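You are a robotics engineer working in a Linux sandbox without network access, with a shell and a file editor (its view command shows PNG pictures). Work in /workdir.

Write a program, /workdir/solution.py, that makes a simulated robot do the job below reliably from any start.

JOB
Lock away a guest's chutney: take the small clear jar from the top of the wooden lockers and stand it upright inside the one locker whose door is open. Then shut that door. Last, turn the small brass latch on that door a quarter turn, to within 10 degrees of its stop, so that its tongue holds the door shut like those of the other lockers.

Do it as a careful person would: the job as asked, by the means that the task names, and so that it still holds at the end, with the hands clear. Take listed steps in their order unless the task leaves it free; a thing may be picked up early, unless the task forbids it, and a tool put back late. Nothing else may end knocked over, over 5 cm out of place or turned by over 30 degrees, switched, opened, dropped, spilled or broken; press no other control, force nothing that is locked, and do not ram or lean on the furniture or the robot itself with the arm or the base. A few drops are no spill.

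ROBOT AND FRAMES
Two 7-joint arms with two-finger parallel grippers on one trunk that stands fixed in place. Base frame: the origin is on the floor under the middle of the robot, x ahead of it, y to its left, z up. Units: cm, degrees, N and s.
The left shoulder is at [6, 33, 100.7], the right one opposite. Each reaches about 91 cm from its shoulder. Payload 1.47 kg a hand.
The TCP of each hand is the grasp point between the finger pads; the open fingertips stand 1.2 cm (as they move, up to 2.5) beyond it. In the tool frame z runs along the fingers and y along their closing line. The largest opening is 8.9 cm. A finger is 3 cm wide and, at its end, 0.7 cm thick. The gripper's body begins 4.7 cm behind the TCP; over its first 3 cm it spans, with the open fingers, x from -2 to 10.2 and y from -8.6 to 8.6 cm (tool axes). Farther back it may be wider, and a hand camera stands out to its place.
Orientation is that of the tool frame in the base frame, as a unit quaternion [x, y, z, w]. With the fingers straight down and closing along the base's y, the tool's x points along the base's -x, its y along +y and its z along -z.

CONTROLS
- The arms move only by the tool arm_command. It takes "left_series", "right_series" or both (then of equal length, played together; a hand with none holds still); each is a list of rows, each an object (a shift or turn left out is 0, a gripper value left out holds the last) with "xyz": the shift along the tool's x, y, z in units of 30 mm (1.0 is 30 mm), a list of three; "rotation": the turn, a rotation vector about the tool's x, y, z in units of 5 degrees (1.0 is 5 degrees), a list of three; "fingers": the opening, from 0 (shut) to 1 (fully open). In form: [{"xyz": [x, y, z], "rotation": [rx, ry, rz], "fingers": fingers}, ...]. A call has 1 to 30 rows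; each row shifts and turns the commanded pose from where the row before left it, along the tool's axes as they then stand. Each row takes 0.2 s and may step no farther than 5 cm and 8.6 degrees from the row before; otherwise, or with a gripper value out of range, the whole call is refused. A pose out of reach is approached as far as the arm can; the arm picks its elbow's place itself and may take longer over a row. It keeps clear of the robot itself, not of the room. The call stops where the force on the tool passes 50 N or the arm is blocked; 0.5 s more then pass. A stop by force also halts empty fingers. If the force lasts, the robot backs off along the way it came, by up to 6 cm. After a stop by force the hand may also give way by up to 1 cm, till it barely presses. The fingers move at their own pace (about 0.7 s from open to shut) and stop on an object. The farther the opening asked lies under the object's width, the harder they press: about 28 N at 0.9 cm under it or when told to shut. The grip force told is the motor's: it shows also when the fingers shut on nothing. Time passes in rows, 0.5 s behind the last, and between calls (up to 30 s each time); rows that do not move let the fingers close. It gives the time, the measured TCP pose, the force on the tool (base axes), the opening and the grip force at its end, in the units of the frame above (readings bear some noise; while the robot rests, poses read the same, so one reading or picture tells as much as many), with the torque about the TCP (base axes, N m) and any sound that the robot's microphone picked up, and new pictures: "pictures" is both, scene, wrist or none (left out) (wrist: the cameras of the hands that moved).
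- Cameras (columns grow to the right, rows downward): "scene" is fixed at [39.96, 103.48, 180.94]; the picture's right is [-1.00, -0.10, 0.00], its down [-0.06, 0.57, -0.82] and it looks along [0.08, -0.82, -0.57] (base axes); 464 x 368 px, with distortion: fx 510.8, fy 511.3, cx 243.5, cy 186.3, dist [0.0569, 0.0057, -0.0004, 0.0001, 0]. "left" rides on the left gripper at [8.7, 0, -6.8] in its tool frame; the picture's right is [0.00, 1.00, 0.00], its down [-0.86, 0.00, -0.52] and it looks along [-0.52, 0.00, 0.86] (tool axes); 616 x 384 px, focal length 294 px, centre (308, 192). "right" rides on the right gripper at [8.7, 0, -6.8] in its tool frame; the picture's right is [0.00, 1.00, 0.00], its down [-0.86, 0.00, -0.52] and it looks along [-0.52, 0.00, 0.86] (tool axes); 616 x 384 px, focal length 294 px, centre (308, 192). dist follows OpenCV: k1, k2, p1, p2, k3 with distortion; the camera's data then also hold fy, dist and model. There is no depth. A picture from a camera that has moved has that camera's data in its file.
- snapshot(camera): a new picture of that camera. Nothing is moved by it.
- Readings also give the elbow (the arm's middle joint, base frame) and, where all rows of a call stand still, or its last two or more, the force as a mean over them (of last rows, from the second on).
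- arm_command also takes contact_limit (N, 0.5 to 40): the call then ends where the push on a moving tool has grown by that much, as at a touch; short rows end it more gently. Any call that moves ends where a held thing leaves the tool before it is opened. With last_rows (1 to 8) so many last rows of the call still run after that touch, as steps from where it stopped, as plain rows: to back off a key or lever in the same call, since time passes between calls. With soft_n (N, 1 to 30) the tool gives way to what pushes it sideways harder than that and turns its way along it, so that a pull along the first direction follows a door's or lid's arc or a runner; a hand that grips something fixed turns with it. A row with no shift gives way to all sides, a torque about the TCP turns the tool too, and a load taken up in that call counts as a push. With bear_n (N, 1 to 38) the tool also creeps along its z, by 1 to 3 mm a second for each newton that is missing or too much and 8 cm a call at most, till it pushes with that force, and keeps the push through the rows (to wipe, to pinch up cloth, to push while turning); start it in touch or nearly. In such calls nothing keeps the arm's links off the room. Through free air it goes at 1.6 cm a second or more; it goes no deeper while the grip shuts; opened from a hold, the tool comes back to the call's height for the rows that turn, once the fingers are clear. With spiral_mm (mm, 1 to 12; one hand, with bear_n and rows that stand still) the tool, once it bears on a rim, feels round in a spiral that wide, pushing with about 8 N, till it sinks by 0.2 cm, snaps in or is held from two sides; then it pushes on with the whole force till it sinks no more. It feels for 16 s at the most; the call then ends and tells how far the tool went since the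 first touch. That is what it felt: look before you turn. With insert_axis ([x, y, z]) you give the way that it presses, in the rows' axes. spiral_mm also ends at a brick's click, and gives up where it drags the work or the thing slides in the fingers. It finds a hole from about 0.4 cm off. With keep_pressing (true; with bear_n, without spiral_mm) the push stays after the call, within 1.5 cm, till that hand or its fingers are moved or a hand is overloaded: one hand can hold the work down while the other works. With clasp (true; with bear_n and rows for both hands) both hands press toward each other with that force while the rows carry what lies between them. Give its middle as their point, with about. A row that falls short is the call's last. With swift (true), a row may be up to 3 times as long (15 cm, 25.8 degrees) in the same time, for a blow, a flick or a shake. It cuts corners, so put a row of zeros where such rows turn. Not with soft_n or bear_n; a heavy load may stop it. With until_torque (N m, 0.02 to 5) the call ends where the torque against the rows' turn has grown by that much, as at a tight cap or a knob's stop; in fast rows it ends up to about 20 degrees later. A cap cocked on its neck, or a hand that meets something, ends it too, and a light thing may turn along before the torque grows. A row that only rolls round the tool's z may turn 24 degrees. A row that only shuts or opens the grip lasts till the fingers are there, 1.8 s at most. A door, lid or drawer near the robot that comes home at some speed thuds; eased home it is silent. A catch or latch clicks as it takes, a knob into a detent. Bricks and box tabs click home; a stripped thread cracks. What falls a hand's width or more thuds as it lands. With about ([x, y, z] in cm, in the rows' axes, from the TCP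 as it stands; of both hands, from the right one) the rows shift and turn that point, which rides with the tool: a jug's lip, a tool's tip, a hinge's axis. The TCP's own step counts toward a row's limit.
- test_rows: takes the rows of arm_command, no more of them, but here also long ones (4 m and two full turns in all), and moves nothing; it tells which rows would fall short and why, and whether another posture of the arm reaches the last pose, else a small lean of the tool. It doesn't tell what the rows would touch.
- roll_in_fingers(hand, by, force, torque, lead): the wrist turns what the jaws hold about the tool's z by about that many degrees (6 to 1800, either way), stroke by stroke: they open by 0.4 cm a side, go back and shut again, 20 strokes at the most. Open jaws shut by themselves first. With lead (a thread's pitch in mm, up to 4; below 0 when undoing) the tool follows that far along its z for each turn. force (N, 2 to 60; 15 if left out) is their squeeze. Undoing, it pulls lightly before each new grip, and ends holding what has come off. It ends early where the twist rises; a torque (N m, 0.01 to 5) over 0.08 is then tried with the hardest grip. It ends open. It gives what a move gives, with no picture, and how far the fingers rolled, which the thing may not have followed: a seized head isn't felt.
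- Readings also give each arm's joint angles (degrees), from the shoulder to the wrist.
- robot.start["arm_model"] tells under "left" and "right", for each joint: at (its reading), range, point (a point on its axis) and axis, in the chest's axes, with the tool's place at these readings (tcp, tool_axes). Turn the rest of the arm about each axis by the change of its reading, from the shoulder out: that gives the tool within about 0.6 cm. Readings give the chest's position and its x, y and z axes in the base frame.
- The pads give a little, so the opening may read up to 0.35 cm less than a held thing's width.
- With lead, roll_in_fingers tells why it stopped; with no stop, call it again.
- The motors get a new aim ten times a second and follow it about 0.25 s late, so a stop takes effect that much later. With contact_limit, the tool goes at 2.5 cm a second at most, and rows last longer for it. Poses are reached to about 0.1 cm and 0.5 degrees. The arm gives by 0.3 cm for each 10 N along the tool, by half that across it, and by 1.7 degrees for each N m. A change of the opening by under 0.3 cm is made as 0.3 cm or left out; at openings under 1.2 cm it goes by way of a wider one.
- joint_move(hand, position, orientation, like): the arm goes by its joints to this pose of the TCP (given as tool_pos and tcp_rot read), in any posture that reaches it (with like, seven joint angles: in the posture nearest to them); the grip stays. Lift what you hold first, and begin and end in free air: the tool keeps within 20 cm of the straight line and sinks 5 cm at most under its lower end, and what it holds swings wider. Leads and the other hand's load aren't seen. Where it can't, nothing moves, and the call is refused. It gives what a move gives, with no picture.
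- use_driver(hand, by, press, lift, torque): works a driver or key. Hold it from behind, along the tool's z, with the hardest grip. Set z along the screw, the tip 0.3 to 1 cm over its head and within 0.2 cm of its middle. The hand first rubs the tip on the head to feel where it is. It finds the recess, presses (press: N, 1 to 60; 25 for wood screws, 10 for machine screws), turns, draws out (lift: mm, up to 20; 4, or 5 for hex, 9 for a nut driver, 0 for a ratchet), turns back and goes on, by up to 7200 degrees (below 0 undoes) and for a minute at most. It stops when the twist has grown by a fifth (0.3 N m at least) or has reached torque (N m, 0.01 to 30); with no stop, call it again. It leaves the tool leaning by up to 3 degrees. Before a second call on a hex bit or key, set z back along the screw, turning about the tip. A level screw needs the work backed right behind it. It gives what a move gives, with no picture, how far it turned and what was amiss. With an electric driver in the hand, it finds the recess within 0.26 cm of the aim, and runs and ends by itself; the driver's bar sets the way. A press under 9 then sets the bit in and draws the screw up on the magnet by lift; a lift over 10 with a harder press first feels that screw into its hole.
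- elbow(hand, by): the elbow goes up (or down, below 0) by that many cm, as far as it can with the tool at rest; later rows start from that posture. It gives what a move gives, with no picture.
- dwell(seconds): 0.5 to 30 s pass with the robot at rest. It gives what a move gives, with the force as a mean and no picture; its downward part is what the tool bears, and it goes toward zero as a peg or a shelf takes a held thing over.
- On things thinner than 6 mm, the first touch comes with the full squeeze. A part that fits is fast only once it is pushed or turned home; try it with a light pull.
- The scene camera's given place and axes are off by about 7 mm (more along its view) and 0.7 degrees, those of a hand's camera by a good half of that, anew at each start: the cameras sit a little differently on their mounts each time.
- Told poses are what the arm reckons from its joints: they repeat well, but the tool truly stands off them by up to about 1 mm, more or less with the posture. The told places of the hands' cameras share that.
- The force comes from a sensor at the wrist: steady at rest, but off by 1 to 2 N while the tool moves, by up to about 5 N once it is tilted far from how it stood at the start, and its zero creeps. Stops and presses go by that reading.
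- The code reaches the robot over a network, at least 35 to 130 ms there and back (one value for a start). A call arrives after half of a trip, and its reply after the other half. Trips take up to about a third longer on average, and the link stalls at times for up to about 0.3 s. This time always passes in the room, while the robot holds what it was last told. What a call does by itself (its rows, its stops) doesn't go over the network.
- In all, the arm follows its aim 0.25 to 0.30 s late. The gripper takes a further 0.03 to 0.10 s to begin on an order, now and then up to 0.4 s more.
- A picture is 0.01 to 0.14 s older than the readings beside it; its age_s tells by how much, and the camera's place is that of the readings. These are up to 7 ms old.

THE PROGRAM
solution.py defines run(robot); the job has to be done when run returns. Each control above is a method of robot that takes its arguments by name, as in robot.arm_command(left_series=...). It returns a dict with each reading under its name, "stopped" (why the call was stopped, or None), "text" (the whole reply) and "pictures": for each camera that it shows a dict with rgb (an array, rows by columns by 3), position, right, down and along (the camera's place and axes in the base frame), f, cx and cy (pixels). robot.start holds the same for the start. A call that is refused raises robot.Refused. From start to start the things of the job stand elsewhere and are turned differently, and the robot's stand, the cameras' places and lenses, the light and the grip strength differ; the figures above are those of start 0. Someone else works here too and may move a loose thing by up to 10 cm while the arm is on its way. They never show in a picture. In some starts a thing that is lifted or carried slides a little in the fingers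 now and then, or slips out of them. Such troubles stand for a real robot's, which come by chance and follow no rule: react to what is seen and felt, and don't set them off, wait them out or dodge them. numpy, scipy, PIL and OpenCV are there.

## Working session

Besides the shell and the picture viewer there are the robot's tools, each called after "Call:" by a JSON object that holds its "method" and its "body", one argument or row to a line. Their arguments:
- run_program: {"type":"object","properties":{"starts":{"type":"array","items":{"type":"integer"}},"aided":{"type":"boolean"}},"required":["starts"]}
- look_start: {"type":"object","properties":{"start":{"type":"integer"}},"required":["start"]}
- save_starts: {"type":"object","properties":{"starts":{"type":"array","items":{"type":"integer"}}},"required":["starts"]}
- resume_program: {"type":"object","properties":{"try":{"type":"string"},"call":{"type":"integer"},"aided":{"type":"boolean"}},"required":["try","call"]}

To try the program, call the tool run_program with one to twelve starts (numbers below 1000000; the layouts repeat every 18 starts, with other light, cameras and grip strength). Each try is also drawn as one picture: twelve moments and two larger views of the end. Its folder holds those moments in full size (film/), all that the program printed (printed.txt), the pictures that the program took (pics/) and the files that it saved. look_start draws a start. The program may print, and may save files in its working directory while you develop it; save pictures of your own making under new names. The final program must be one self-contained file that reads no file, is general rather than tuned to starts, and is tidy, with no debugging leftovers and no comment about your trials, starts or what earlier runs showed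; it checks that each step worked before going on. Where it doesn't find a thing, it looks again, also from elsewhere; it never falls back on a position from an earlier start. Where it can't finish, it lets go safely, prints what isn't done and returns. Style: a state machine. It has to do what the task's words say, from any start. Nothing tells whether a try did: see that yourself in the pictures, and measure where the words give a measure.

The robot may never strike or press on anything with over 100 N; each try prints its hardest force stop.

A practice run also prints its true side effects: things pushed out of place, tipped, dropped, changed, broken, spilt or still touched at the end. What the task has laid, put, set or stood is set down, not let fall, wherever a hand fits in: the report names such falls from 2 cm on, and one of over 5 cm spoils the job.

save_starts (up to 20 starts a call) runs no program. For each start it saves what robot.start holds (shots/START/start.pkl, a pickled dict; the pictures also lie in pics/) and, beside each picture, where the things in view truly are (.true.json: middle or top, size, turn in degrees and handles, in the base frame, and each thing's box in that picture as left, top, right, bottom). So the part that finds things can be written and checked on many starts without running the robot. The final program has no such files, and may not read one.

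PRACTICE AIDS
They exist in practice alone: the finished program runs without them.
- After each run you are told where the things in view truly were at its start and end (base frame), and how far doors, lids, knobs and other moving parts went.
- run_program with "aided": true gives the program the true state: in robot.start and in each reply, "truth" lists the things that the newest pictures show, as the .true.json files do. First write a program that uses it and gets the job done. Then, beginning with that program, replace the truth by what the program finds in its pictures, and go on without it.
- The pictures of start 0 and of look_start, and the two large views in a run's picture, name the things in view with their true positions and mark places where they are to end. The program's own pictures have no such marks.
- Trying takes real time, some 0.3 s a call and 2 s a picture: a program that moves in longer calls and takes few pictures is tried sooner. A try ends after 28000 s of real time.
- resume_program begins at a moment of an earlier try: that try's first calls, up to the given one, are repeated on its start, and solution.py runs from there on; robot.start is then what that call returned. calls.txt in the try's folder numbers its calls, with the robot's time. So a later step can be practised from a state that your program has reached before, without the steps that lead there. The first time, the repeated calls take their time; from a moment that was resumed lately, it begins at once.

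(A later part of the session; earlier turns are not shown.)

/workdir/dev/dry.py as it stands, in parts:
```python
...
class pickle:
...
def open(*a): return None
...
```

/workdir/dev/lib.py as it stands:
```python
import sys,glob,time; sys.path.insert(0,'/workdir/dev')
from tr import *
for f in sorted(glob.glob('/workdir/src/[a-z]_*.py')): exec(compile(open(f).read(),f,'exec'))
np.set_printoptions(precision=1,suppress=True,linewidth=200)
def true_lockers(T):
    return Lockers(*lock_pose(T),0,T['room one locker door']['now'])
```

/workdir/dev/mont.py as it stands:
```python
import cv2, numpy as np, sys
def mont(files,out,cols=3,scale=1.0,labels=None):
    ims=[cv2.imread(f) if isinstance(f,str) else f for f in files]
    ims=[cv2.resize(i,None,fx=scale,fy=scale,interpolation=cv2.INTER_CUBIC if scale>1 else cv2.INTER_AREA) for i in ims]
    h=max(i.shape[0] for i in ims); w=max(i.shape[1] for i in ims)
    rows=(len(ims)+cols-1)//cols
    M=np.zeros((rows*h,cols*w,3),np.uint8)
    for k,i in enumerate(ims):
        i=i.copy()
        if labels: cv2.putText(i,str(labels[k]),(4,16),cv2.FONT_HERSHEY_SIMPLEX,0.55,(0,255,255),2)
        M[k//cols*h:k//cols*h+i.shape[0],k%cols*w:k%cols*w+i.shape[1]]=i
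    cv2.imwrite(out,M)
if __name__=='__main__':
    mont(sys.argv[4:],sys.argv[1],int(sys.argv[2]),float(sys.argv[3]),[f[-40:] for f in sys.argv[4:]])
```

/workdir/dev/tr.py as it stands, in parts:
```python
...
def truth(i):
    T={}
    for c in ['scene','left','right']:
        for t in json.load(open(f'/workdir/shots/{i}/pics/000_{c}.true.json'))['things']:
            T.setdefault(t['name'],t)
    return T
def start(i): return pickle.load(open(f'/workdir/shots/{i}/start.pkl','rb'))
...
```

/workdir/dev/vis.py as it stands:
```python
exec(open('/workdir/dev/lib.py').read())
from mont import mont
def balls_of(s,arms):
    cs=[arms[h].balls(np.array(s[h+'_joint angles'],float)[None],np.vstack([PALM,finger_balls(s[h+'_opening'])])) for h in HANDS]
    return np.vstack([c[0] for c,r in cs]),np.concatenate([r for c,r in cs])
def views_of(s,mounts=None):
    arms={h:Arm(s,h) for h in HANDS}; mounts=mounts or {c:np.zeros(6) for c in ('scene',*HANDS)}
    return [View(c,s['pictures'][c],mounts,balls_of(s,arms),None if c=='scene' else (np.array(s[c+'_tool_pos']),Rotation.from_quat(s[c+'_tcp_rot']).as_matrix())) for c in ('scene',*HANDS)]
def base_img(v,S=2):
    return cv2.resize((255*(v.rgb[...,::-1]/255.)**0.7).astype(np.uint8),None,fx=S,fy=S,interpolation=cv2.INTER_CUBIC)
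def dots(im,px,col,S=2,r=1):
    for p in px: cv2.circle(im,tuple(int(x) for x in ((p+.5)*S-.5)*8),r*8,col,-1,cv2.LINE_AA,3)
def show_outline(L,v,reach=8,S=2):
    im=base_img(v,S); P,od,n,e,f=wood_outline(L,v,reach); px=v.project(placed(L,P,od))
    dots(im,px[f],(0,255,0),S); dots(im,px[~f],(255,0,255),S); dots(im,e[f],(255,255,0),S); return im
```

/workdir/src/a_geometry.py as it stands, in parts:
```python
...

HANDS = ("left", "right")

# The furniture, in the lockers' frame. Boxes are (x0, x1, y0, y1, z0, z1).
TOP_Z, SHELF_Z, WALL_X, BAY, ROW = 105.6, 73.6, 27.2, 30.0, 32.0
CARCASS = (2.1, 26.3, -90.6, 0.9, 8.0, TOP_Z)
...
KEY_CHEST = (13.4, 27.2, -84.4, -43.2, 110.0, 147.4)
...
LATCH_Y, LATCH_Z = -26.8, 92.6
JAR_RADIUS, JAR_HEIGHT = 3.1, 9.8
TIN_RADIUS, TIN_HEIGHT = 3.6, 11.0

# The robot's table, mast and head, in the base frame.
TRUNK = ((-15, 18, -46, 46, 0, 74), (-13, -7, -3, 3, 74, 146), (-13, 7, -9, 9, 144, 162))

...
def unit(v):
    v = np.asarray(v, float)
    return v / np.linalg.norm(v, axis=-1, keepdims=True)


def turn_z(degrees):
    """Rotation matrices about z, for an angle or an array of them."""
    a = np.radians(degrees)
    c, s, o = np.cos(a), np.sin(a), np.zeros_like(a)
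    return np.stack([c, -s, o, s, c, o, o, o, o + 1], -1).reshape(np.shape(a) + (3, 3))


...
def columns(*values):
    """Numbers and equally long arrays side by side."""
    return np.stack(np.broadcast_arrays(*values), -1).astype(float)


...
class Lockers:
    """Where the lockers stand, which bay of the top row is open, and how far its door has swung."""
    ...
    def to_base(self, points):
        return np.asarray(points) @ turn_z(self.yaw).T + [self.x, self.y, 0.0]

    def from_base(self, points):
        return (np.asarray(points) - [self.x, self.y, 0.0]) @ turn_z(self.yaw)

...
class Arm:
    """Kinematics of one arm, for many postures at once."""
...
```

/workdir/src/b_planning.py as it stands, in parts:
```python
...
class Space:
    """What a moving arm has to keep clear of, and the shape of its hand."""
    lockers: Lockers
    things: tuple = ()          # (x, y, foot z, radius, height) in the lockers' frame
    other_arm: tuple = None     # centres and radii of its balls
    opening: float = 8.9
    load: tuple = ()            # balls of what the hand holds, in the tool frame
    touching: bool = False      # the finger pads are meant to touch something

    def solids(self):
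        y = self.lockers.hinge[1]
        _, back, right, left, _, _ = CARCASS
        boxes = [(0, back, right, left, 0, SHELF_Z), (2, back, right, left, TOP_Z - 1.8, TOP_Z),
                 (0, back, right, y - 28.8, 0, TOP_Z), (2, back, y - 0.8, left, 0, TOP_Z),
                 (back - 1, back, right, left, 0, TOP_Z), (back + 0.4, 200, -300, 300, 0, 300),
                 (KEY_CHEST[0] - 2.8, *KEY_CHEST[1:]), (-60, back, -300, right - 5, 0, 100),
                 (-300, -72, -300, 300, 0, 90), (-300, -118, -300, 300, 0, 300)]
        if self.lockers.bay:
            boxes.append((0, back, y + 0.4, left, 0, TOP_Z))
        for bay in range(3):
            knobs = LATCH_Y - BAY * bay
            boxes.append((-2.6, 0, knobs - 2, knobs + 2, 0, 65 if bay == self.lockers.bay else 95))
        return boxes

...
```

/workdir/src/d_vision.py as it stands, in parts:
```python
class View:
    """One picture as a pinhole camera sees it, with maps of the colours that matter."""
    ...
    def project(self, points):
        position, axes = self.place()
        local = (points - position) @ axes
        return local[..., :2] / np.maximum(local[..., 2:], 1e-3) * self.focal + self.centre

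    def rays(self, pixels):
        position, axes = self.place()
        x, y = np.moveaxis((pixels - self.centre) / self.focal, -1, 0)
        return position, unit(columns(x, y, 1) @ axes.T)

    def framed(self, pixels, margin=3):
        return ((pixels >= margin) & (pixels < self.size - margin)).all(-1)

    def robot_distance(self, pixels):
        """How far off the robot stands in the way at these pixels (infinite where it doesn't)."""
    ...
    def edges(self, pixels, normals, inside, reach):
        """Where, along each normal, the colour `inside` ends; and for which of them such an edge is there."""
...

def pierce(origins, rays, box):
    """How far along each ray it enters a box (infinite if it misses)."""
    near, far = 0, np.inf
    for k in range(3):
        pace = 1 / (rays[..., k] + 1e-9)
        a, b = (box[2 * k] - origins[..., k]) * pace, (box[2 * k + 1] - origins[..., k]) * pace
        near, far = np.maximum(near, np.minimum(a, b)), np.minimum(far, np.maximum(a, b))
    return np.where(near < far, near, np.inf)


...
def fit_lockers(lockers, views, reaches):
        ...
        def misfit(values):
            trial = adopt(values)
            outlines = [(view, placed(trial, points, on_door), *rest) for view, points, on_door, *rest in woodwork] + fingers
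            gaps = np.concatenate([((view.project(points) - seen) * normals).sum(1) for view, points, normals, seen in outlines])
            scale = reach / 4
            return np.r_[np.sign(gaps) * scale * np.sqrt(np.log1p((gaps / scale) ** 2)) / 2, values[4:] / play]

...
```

View /workdir/dev/a.png

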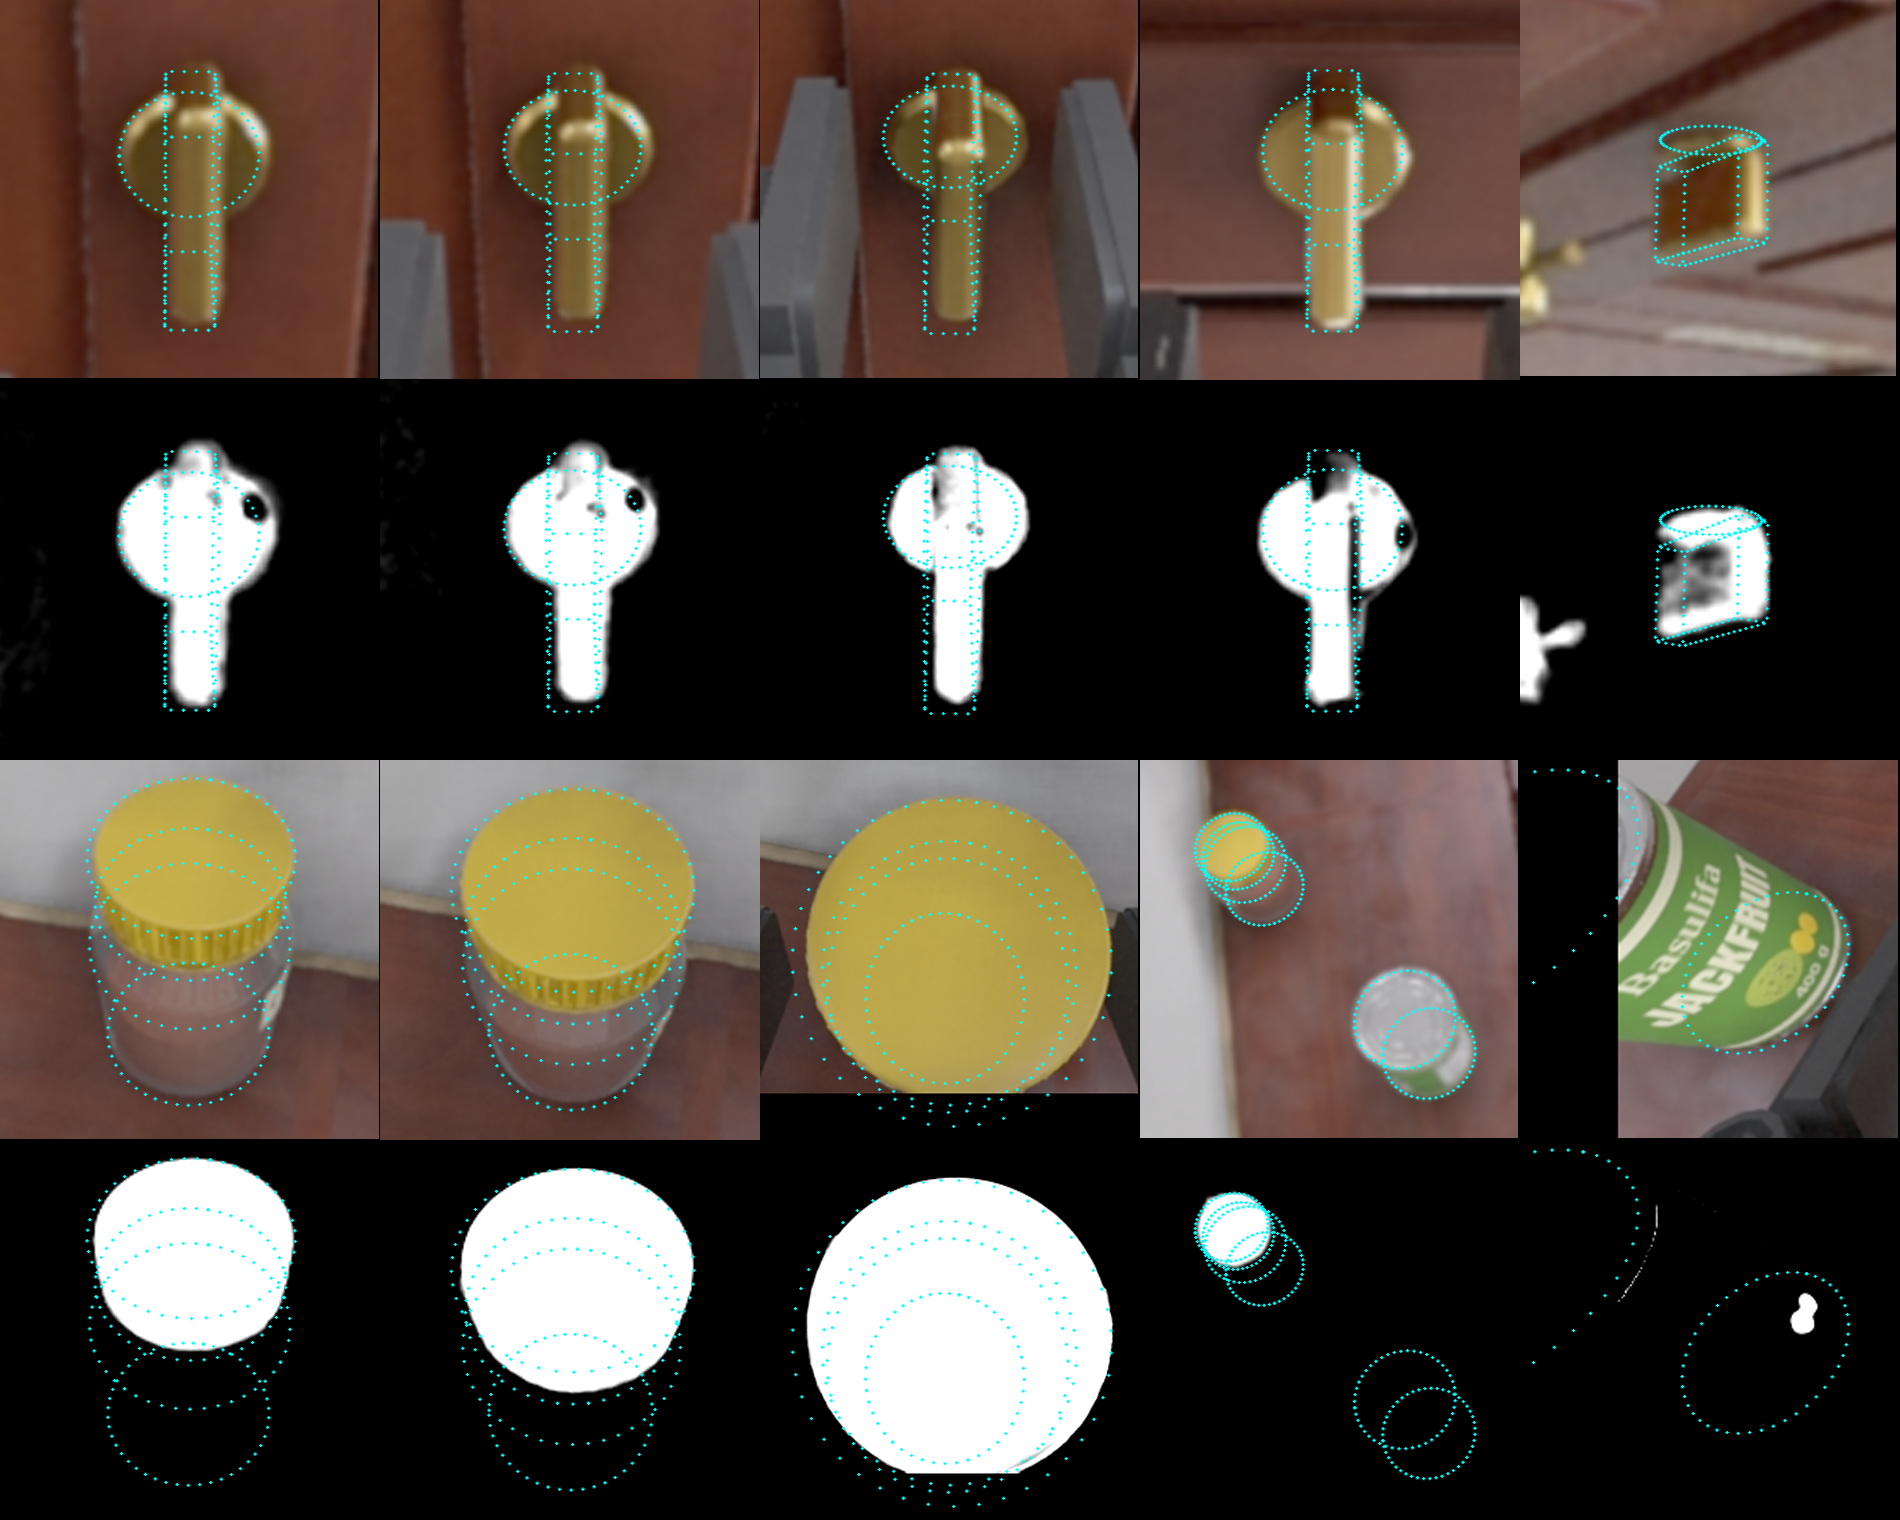

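```bash
cd /workdir; sed -i 's/^JAR_RADIUS, JAR_HEIGHT = 3.1, 9.8/WING = (-2.15, -0.1, -0.33, 0.33, -1.5, 1.5)\nROSE_RADIUS = 1.12\nJAR_RADIUS, JAR_HEIGHT = 3.1, 9.8\nLID_RADIUS, LID_HEIGHT = 2.68, 1.8/' src/a_geometry.py
cat > src/d_wthings.py <<'E'
def drum(radius, low, high):
    """Points round both ends of a cylinder along z."""
    angles = np.linspace(0, 2 * np.pi, 48, endpoint=False)
    return np.vstack([columns(radius * np.cos(angles), radius * np.sin(angles), z) for z in (low, high)])


def blobs(colour):
    """The middles of the largest patches of a colour."""
    _, _, stats, middles = cv2.connectedComponentsWithStats((colour > 0.5).astype(np.uint8))
    areas = stats[1:, cv2.CC_STAT_AREA]
    return middles[1:][np.argsort(-areas)[:min(8, (areas >= 30).sum())]]


def on_plane(view, pixel, point, normal=UP):
    origin, ray = view.rays(pixel)
    return origin + ray * ((point - origin) @ normal) / (ray @ normal)


def fit_lid(view, foot, height_play):
    """Lay an upright jar's lid on a yellow patch. Gives the jar's foot and the share of the outline that fits."""
    lid = drum(LID_RADIUS, JAR_HEIGHT - LID_HEIGHT, JAR_HEIGHT)
    height = foot[2]
    for share in (0.6, 0.4, 0.2, 0.1, 0.05):
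        pixels = view.project(foot + lid)
        radius = np.ptp(pixels, axis=0).max() / 2
        if not 4 < radius < 300:
            return foot, 0.0
        ring = cv2.convexHull(pixels.astype(np.float32), returnPoints=False)[:, 0]
        pixels, reach = pixels[ring], max(3, int(share * radius))
        normals = unit(np.roll(pixels, -1, 0) - np.roll(pixels, 1, 0))[:, ::-1] * [1, -1]
        seen, found = view.edges(pixels, normals, view.yellow, reach)
        found &= view.framed(seen)

        def gaps(place):
            return ((view.project(place + lid[ring]) - seen) * normals).sum(1)[found]

        foot = least_squares(lambda place: np.r_[soften(gaps(place), reach / 4), (place[2] - height) / height_play], foot).x
    return foot, (np.abs(gaps(foot)) < 1 + 0.02 * radius).sum() / len(ring)


def find_jar(lockers, views, level):
    """Where the jar stands upright at that level of the furniture, from the nearest good sight of it; or None."""
    sights = []
    for view in views:
        for middle in blobs(view.yellow):
            foot = on_plane(view, middle, UP * (level + JAR_HEIGHT - LID_HEIGHT / 2)) * [1, 1, 0] + UP * level
            if over_lockers(lockers, foot):
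                foot, fit = fit_lid(view, foot, 0.05)
                if fit > 0.5 and abs(foot[2] - level) < 0.6:
                    sights.append((np.linalg.norm(foot - view.place()[0]) / fit, *lockers.from_base(foot)[:2], level))
    return np.array(min(sights)[1:]) if sights else None


def over_lockers(lockers, point):
    x, y, _ = lockers.from_base(point)
    return -2 < x < WALL_X + 4 and CARCASS[2] - 4 < y < CARCASS[3] + 4


def match(view, solids, inside, outside, reach):
    """Shift the silhouette of some convex solids to where it holds most of `inside` and has least of `outside` round it.

    Gives the shift in pixels and its score, which is 1 at best.
    """
    outlines = [view.project(solid) for solid in solids]
    low, high = np.floor(np.vstack(outlines).min(0)).astype(int) - 7, np.ceil(np.vstack(outlines).max(0)).astype(int) + 7
    if (high - low).max() > 600:
        return np.zeros(2), 0.0
    shape = np.zeros((high - low)[::-1], np.uint8)
    for outline in outlines:
        cv2.fillConvexPoly(shape, cv2.convexHull(np.round((outline - low) * 16).astype(np.int32)), 1, shift=4)
    border = cv2.dilate(shape, np.ones((11, 11), np.uint8)) - shape
    window = np.mgrid[low[0] - reach:high[0] + reach, low[1] - reach:high[1] + reach].T.astype(np.float32)
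    distance = np.linalg.norm(np.vstack(solids).mean(0) - view.place()[0])
    unhidden = (view.robot_distance(window[::4, ::4]) > distance).astype(np.float32)
    visible = view.framed(window, 0) * cv2.resize(unhidden, window.shape[1::-1], interpolation=cv2.INTER_NEAREST)

    def mean(colour, mask):
        mask = mask.astype(np.float32)
        seen = cv2.matchTemplate(visible, mask, cv2.TM_CCORR)
        total = cv2.matchTemplate(visible * cv2.remap(colour, window.copy(), None, cv2.INTER_NEAREST), mask, cv2.TM_CCORR)
        return total / np.maximum(seen, 0.5 * mask.sum())

    _, score, _, place = cv2.minMaxLoc(mean(inside, shape) - mean(outside, border))
    return np.array(place, float) - reach, score


def find_tin(lockers, views):
    """Where the green tin stands on top of the lockers, from the nearest good sight of it; or None."""
    tin, sights = drum(TIN_RADIUS, -TIN_HEIGHT / 2, TIN_HEIGHT / 2), []
    for view in views:
        for pixel in blobs(cv2.dilate(view.green, np.ones((5, 5), np.uint8)))[:2]:
            middle, score = on_plane(view, pixel, UP * (TOP_Z + TIN_HEIGHT / 2)), 0.0
            for reach in (5.0, 2.0, 1.0):
                distance = np.linalg.norm(middle - view.place()[0])
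                if not over_lockers(lockers, middle) or distance < 12:
                    break
                shift, score = match(view, [middle + tin], 0.4 * view.green + 0.6 - 1.2 * view.wood, view.green,
                                     int(reach * view.focal[0] / distance) + 1)
                middle = on_plane(view, view.project(middle) + shift, middle)
            else:
                if score > 0.5 and view.framed(view.project(middle + tin[:48])).mean() > 0.7:
                    sights.append((distance, *lockers.from_base(middle)[:2], TOP_Z))
    return np.array(min(sights)[1:]) if sights else None


def find_latch(lockers, view, pivot):
    """The latch near that pivot (Y, Z) on the shut door: its pivot, and how far it is turned from upright; or None."""
    corners = np.stack(np.meshgrid(*np.reshape(WING, (3, 2))), -1).reshape(-1, 3)
    rose = drum(ROSE_RADIUS, 0.0, 0.2)[:, ::-1]
    place, sights = np.array([0.0, *pivot]), []
    reach = int(1.5 * view.focal[0] / np.linalg.norm(lockers.to_base(place) - view.place()[0]))
    for turned in range(-15, 111, 3):
        wing = Rotation.from_euler("x", -turned, degrees=True).apply(corners)
        shift, score = match(view, [lockers.to_base(place + solid) for solid in (wing, rose)], view.brass, view.brass, reach)
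        sights.append((score, turned, *shift))
    score, turned, *shift = max(sights)
    middle = lockers.to_base(place - [0.5, 0, 0])
    found = lockers.from_base(on_plane(view, view.project(middle) + shift, middle, turn_z(lockers.yaw)[:, 0]))
    return (found[1:], turned) if score > 0.55 else None
E
python3 - <<'E'
p='/workdir/src/d_vision.py'; s=open(p).read()
s=s.replace('''            scale = reach / 4
            return np.r_[np.sign(gaps) * scale * np.sqrt(np.log1p((gaps / scale) ** 2)) / 2, values[4:] / play]''','''            return np.r_[soften(gaps, reach / 4) / 2, values[4:] / play]''')
s=s.replace('''def pierce(''','''def soften(gaps, scale):
    """Misfits shrunk so that the stray ones count for little."""
    return np.sign(gaps) * scale * np.sqrt(np.log1p((gaps / scale) ** 2))


def pierce(''',1)
open(p,'w').write(s)
p='/workdir/src/a_geometry.py'; s=open(p).read()
s=s.replace('HANDS = ("left", "right")\n','HANDS = ("left", "right")\nUP = np.array([0.0, 0.0, 1.0])\n'); open(p,'w').write(s)
E
cat > dev/thingtest.py <<'E'
exec(open('/workdir/dev/vis.py').read())
np.set_printoptions(precision=2)
TIN={}
for i in range(54):
    T=truth(i)
    if 'jackfruit tin' in T: TIN[i%18]=np.array(T['jackfruit tin']['centre'])
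for i in range(54):
    Ld,M=pickle.load(open(f'shots/{i}/fit.pkl','rb')); L=Lockers(**Ld); V=views_of(start(i),M); T=truth(i); t=time.time()
    def e(p,q): return '-' if p is None else (L.to_base(p)-q)[:2] if q is not None else ('at',p[:2].round(1).tolist())
    print(i,'jar',*[e(find_jar(L,[v],TOP_Z),T['chutney jar']['centre']) for v in V],'  tin',*[e(find_tin(L,[v]),TIN.get(i%18)) for v in V],'%.1f'%(time.time()-t))
Ld,M=pickle.load(open(f'shots/1/fit.pkl','rb')); L=Lockers(**Ld);log=pickle.load(open('runs/007_start1/log.pkl','rb'));arms={h:Arm(log[0][2],h) for h in HANDS}
for k,(n,a,r) in enumerate(log):
    if 'left_opening' in r: last=r
    for c,p in r.get('pictures',{}).items():
        v=View(c,p,M,balls_of(last,arms)); T={t['name']:t for t in r['truth']}
        if k<50:
            j=find_jar(L,[v],TOP_Z); j=find_jar(L,[v],SHELF_Z) if j is None else j; tn=find_tin(L,[v]); tj=np.array(T.get('chutney jar',{'centre':[0,0,0]})['centre'])-[0,0,4.9]
            f,q=fit_lid(v,tj+[.5,.5,1],3.)
            print(k,c,None if j is None else L.to_base(j)-tj,'free',f-tj,round(q,2),'tin',None if tn is None else L.to_base(tn)-TIN[1])
        if k>=90 and c!='scene': t=time.time(); print(k,find_latch(L,v,(LATCH_Y,LATCH_Z)),T['room one locker latch']['now'],time.time()-t)
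print(L.from_base(true_lockers(truth(1)).to_base([0,LATCH_Y,LATCH_Z])))
E
OMP_NUM_THREADS=1 python3 dev/thingtest.py
```

```text
0 jar [ 0.13 -0.  ] - -   tin ('at', [15.1, -19.0]) - - 0.2
1 jar [-0.08 -0.06] - -   tin [-0.06  0.05] [ 0.58 -0.2 ] - 0.1
2 jar [ 0.12 -0.15] - [-0.14 -0.03]   tin [ 0.32 -0.2 ] [ 0.46 -0.06] - 0.1
3 jar [-0.16  0.01] - -   tin ('at', [14.9, -22.5]) - - 0.2
4 jar [-0.01 -0.14] - -   tin [ 0.04 -0.3 ] - - 0.1
5 jar [-0.12  0.13] - -   tin ('at', [22.7, -9.6]) - - 0.2
6 jar [-0.39  0.31] - -   tin [-0.12  0.02] [0.46 0.01] - 0.1
7 jar [-0.16 -0.1 ] - -   tin ('at', [22.3, -9.5]) - - 0.1
8 jar [-0.27 -0.2 ] - -   tin ('at', [22.0, -9.3]) - - 0.0
9 jar [-0.08 -0.31] - -   tin [ 0.05 -0.27] - - 0.0
10 jar [0.   0.04] - -   tin [-0.01  0.02] [0.19 0.07] - 0.1
11 jar [ 0.19 -0.4 ] - -   tin ('at', [22.6, -9.6]) - - 0.1
12 jar [0.07 0.17] - [0.1  0.17]   tin [-0.42 -0.44] - [-0.03  0.14] 0.1
13 jar [ 0.07 -0.12] - -   tin [ 0.05 -0.15] [ 2.33 -0.77] - 0.1
14 jar [-0.67 -0.31] - [-0.19  0.04]   tin - - - 0.1
15 jar [ 0.05 -0.24] - -   tin [ 0.17 -0.19] - - 0.0
16 jar [ 0.   -0.08] - -   tin [ 0.03 -0.19] [ 0.1  -0.21] - 0.0
17 jar [-0.28  0.06] - -   tin [-0.17 -0.23] [-10.16   7.8 ] - 0.0
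18 jar [-0.2  -0.16] - -   tin ('at', [15.0, -18.8]) - - 0.0
19 jar [ 0.02 -0.13] - -   tin [ 0.16 -0.4 ] [ 0.8  -0.31] - 0.0
20 jar [-0.07  0.01] - -   tin [ 0.1  -0.07] [ 0.35 -0.06] - 0.0
21 jar [-0.14 -0.08] - -   tin ('at', [14.9, -22.4]) - - 0.2
22 jar [-0.08 -0.11] - -   tin [-0.13 -0.1 ] - - 0.1
23 jar [-0.12  0.11] - -   tin ('at', [23.1, -9.7]) - - 0.0
24 jar [-0.12  0.23] - -   tin [-0.19  0.24] [ 0.41 -0.09] - 0.1
25 jar [0.08 0.24] - -   tin ('at', [21.9, -9.3]) - - 0.1
26 jar [-0.05 -0.01] - -   tin ('at', [22.0, -9.5]) - - 0.1
27 jar [-0.14 -0.23] - -   tin [-0.02 -0.38] [ 1.25 -0.03] - 0.0
28 jar [-0.01 -0.08] - -   tin [ 0.12 -0.17] [ 0.17 -0.12] - 0.1
29 jar [-0.1  -0.23] - -   tin ('at', [22.7, -9.6]) - - 0.1
30 jar [0.09 0.01] - [0.16 0.14]   tin [-0.63 -0.88] - [ 0.14 -0.  ] 0.1
31 jar [-0.08 -0.1 ] - -   tin [ 0.06 -0.29] - - 0.1
32 jar [ 0.05 -0.05] - -   tin ('at', [23.8, -9.3]) - - 0.1
33 jar [-0.18  0.05] - -   tin [ 1.15 -0.69] [1.02 0.04] - 0.1
34 jar [-0.12  0.02] - -   tin [-0.06 -0.08] [ 0.21 -0.19] - 0.1
35 jar [-0.04 -0.07] - -   tin [ 0.09 -0.1 ] [ 0.9  -0.12] - 0.1
36 jar [-0.89  0.  ] - -   tin ('at', [14.8, -19.1]) - - 0.1
37 jar [ 0.09 -0.24] - -   tin [ 0.17 -0.1 ] [ 1.7  -0.44] - 0.1
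38 jar [-0.03 -0.04] - -   tin [-0.08  0.1 ] [ 0.32 -0.02] - 0.1
39 jar [ 0.05 -0.26] [ 0.09 -0.26] -   tin ('at', [14.6, -22.1]) - - 0.2
40 jar [0.04 0.01] - -   tin [ 0.1  -0.33] - - 0.1
41 jar [0.3  0.09] - -   tin ('at', [23.4, -9.5]) - - 0.1
42 jar [-0.16  0.14] - -   tin [-0.1   0.06] [ 1.09 -0.18] - 0.0
43 jar [0.02 0.03] - -   tin ('at', [22.1, -9.2]) - - 0.1
44 jar [-0.09 -0.07] [-0.09 -0.14] -   tin ('at', [21.8, -9.3]) ('at', [21.1, -9.8]) - 0.1
45 jar [ 0.05 -0.3 ] - -   tin [-0.02 -0.11] [ 0.14 -0.2 ] - 0.1
46 jar [0.02 0.14] - -   tin [-0.07  0.18] - - 0.1
47 jar [-0.01 -0.14] - -   tin ('at', [22.3, -9.1]) - - 0.2
48 jar [-0.1   0.34] - [-0.04  0.18]   tin [-0.91 -1.48] - [ 0.16 -0.16] 0.1
49 jar [-0.04 -0.21] - -   tin [ 0.   -0.36] - - 0.1
50 jar [-0.13 -0.13] - -   tin ('at', [24.0, -9.3]) - - 0.1
51 jar [-0.1  -0.15] - -   tin [ 0.03 -0.17] [ 1.72 -0.25] - 0.1
52 jar [-0.05 -0.21] - -   tin [ 0.11 -0.34] [ 1.95 -0.56] - 0.1
53 jar [-0.33  0.05] - -   tin [ 0.06 -0.29] [ 2.34 -0.12] - 0.1
0 scene [-0.08 -0.06  0.  ] free [ 0.48 -1.01 -2.19] 0.74 tin [-0.06  0.05 -5.5 ]
0 right None free [0.5 0.5 1. ] 0.0 tin None
0 left None free [0.5 0.5 1. ] 0.0 tin [ 0.58 -0.2  -5.5 ]
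15 right [ 0.22 -0.05  0.  ] free [ 0.45  0.01 -0.38] 0.96 tin [ 0.19 -0.   -5.5 ]
17 right [ 0.24 -0.11  0.  ] free [ 0.38 -0.04 -0.32] 0.96 tin None
19 right [ 0.25 -0.05  0.  ] free [ 0.32 -0.05 -0.26] 0.94 tin None
21 right [ 0.26 -0.05  0.  ] free [ 0.29 -0.05 -0.26] 0.98 tin None
23 right [ 0.24 -0.08  0.  ] free [ 0.24 -0.08 -0.19] 0.85 tin None
26 right [ 0.23 -0.07  0.  ] free [ 0.22 -0.07 -0.2 ] 0.85 tin None
29 right None free [ 0.27 -0.08 -0.16] 0.85 tin None
30 scene [ 0.74 -1.42 -3.1 ] free [-0.1  -0.1   0.08] 0.7 tin [-0.06  0.04 -5.5 ]
33 right None free [ 0.22 -0.03 -0.25] 0.88 tin None
35 right None free [ 0.21 -0.05 -0.15] 0.88 tin None
37 right None free [ 0.26 -0.05 -0.14] 0.85 tin None
42 right [ 0.22 -0.11  0.  ] free [ 0.23 -0.11 -0.19] 0.88 tin None
44 right [ 0.25 -0.1   0.  ] free [ 0.32 -0.1  -0.22] 0.86 tin None
46 right [ 0.81  6.35 32.  ] free [0.5 0.5 1. ] 0.0 tin None
47 scene None free [0.5 0.5 1. ] 0.0 tin [-0.06  0.05 -5.5 ]
90 (array([-26.86,  92.67]), 0) 90.0 0.19200515747070312
92 (array([-26.85,  92.66]), 0) 90.0 0.22169017791748047
94 (array([-26.84,  92.6 ]), 0) 90.0 0.28246617317199707
96 None 89.7 0.28743481636047363
98 None 80.2 0.27279090881347656
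100 None 70.0 0.2675909996032715
102 None 59.9 0.2653310298919678
104 None 50.3 0.28075599670410156
106 None 40.0 0.2795555591583252
108 None 30.1 0.2747023105621338
110 None 20.0 0.27959728240966797
112 None 10.4 0.2830688953399658
114 None -0.0 0.28281354904174805
116 None -0.0 0.2836167812347412
119 (array([-26.8 ,  92.66]), 87) 0.1 0.19359827041625977
[  0.02 -26.73  92.6 ]
```

```bash
cd /workdir; cat > dev/t.py <<'E'
exec(open('/workdir/dev/vis.py').read())
Ld,M=pickle.load(open(f'shots/1/fit.pkl','rb')); L=Lockers(**Ld);log=pickle.load(open('runs/007_start1/log.pkl','rb'));arms={h:Arm(log[0][2],h) for h in HANDS}
r=log[46][2]; v=View('right',r['pictures']['right'],M,balls_of(log[45][2],arms))
print([t for t in r['truth'] if 'jar' in t['name']], L.from_base(v.place()[0]), find_jar(L,[v],TOP_Z), find_jar(L,[v],SHELF_Z), blobs(v.yellow))
for m in blobs(v.yellow):
    foot = on_plane(v, m, UP * (TOP_Z + 9)) * [1, 1, 0] + UP * TOP_Z; print(L.from_base(foot), over_lockers(L,foot))
E
OMP_NUM_THREADS=1 python3 dev/t.py
```

```text
[{'name': 'chutney jar', 'centre': [68.5, 1.5, 78.5], 'size': [6.2, 6.2, 9.8], 'yaw': 12.0, 'tilt': 0, 'foot_top_z': [73.6, 83.4]}, {'name': 'chutney jar', 'centre': [67.8, -5.0, 46.5], 'size': [6.2, 6.2, 9.8], 'yaw': -110.0, 'tilt': 0, 'foot_top_z': [41.6, 51.4]}] [ -8.  -16.9  97.5] None [ 11.4 -16.6  73.6] [[319.8  50.8]
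 [393.3 281.1]
 [354.4 307.5]
 [527.5 206.4]]
[-30.1 -17.1 105.6] False
[-11.2 -12.3 105.6] False
[ -9.7 -14.5 105.6] False
[-16.3  -3.4 105.6] False
```

```bash
cd /workdir; python3 - <<'E'
p='src/b_planning.py'; s=open(p).read()
s=s.replace('''    touching: bool = False      # the finger pads are meant to touch something
''','''    touching: bool = False      # the finger pads are meant to touch something
    wary: bool = False          # loose things may stand anywhere on top of the lockers
''')
s=s.replace('''        _, back, right, left, _, _ = CARCASS
        boxes = [(0, back, right, left, 0, SHELF_Z), (2, back, right, left, TOP_Z - 1.8, TOP_Z),
                 (0, back, right, y - 28.8, 0, TOP_Z), (2, back, y - 0.8, left, 0, TOP_Z),
                 (back - 1, back, right, left, 0, TOP_Z), (back + 0.4, 200, -300, 300, 0, 300),
                 (KEY_CHEST[0] - 2.8, *KEY_CHEST[1:]), (-60, back, -300, right - 5, 0, 100),
                 (-300, -72, -300, 300, 0, 90), (-300, -118, -300, 300, 0, 300)]
''','''        front, back, right, left, _, _ = CARCASS
        boxes = [(0, back, right, left, 0, SHELF_Z), (front, WALL_X, right, left, TOP_Z - 1.8, TOP_Z),
                 (0, back, right, y - 28.8, 0, TOP_Z), (front, back, y - 0.9, left, 0, TOP_Z),
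                 (back, WALL_X, right, left, 0, TOP_Z), (WALL_X, 200, -300, 300, 0, 300),
                 (KEY_CHEST[0] - 1.7, *KEY_CHEST[1:]), (KEY_CHEST[0] - 4.3, back, -77, -51, 112, 143), *ROOM]
        if self.wary:
            boxes.append((front, back, right, left, TOP_Z, TOP_Z + TIN_HEIGHT))
''')
open(p,'w').write(s)
p='src/a_geometry.py'; s=open(p).read()
s=s.replace('''
# The robot's table''','''# The rest of the room, kept clear of by wide margins: low furniture beside the lockers, and all behind the robot.
ROOM = ((-60, WALL_X, -300, -95, 0, 100), (-300, -72, -300, 300, 0, 90), (-300, -118, -300, 300, 0, 300),
        (24, WALL_X, -35, 30, 130, 200))

# The robot's table''')
open(p,'w').write(s)
E
cat > dev/t.py <<'E'
exec(open('/workdir/dev/vis.py').read())
for i,pts in ((3,[(80,99),(157,52),(60,0)]),(1,[(45,244),(36,78),(0,218)])):
    Ld,M=pickle.load(open(f'shots/{i}/fit.pkl','rb')); L=Lockers(**Ld); v=views_of(start(i),M)[0]
    for p in pts: print(i,L.from_base(on_plane(v,np.array(p,float),L.to_base([25.5,0,0]),turn_z(L.yaw)[:,0])))
E
python3 dev/t.py
```

```text
3 [ 25.5  -1.6 141.2]
3 [ 25.5 -34.8 140.9]
3 [ 25.5  -3.3 169.4]
1 [ 25.5  -1.9 141.5]
1 [ 25.5 -35.1 141.3]
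1 [ 25.5  -1.9 159.2]
```

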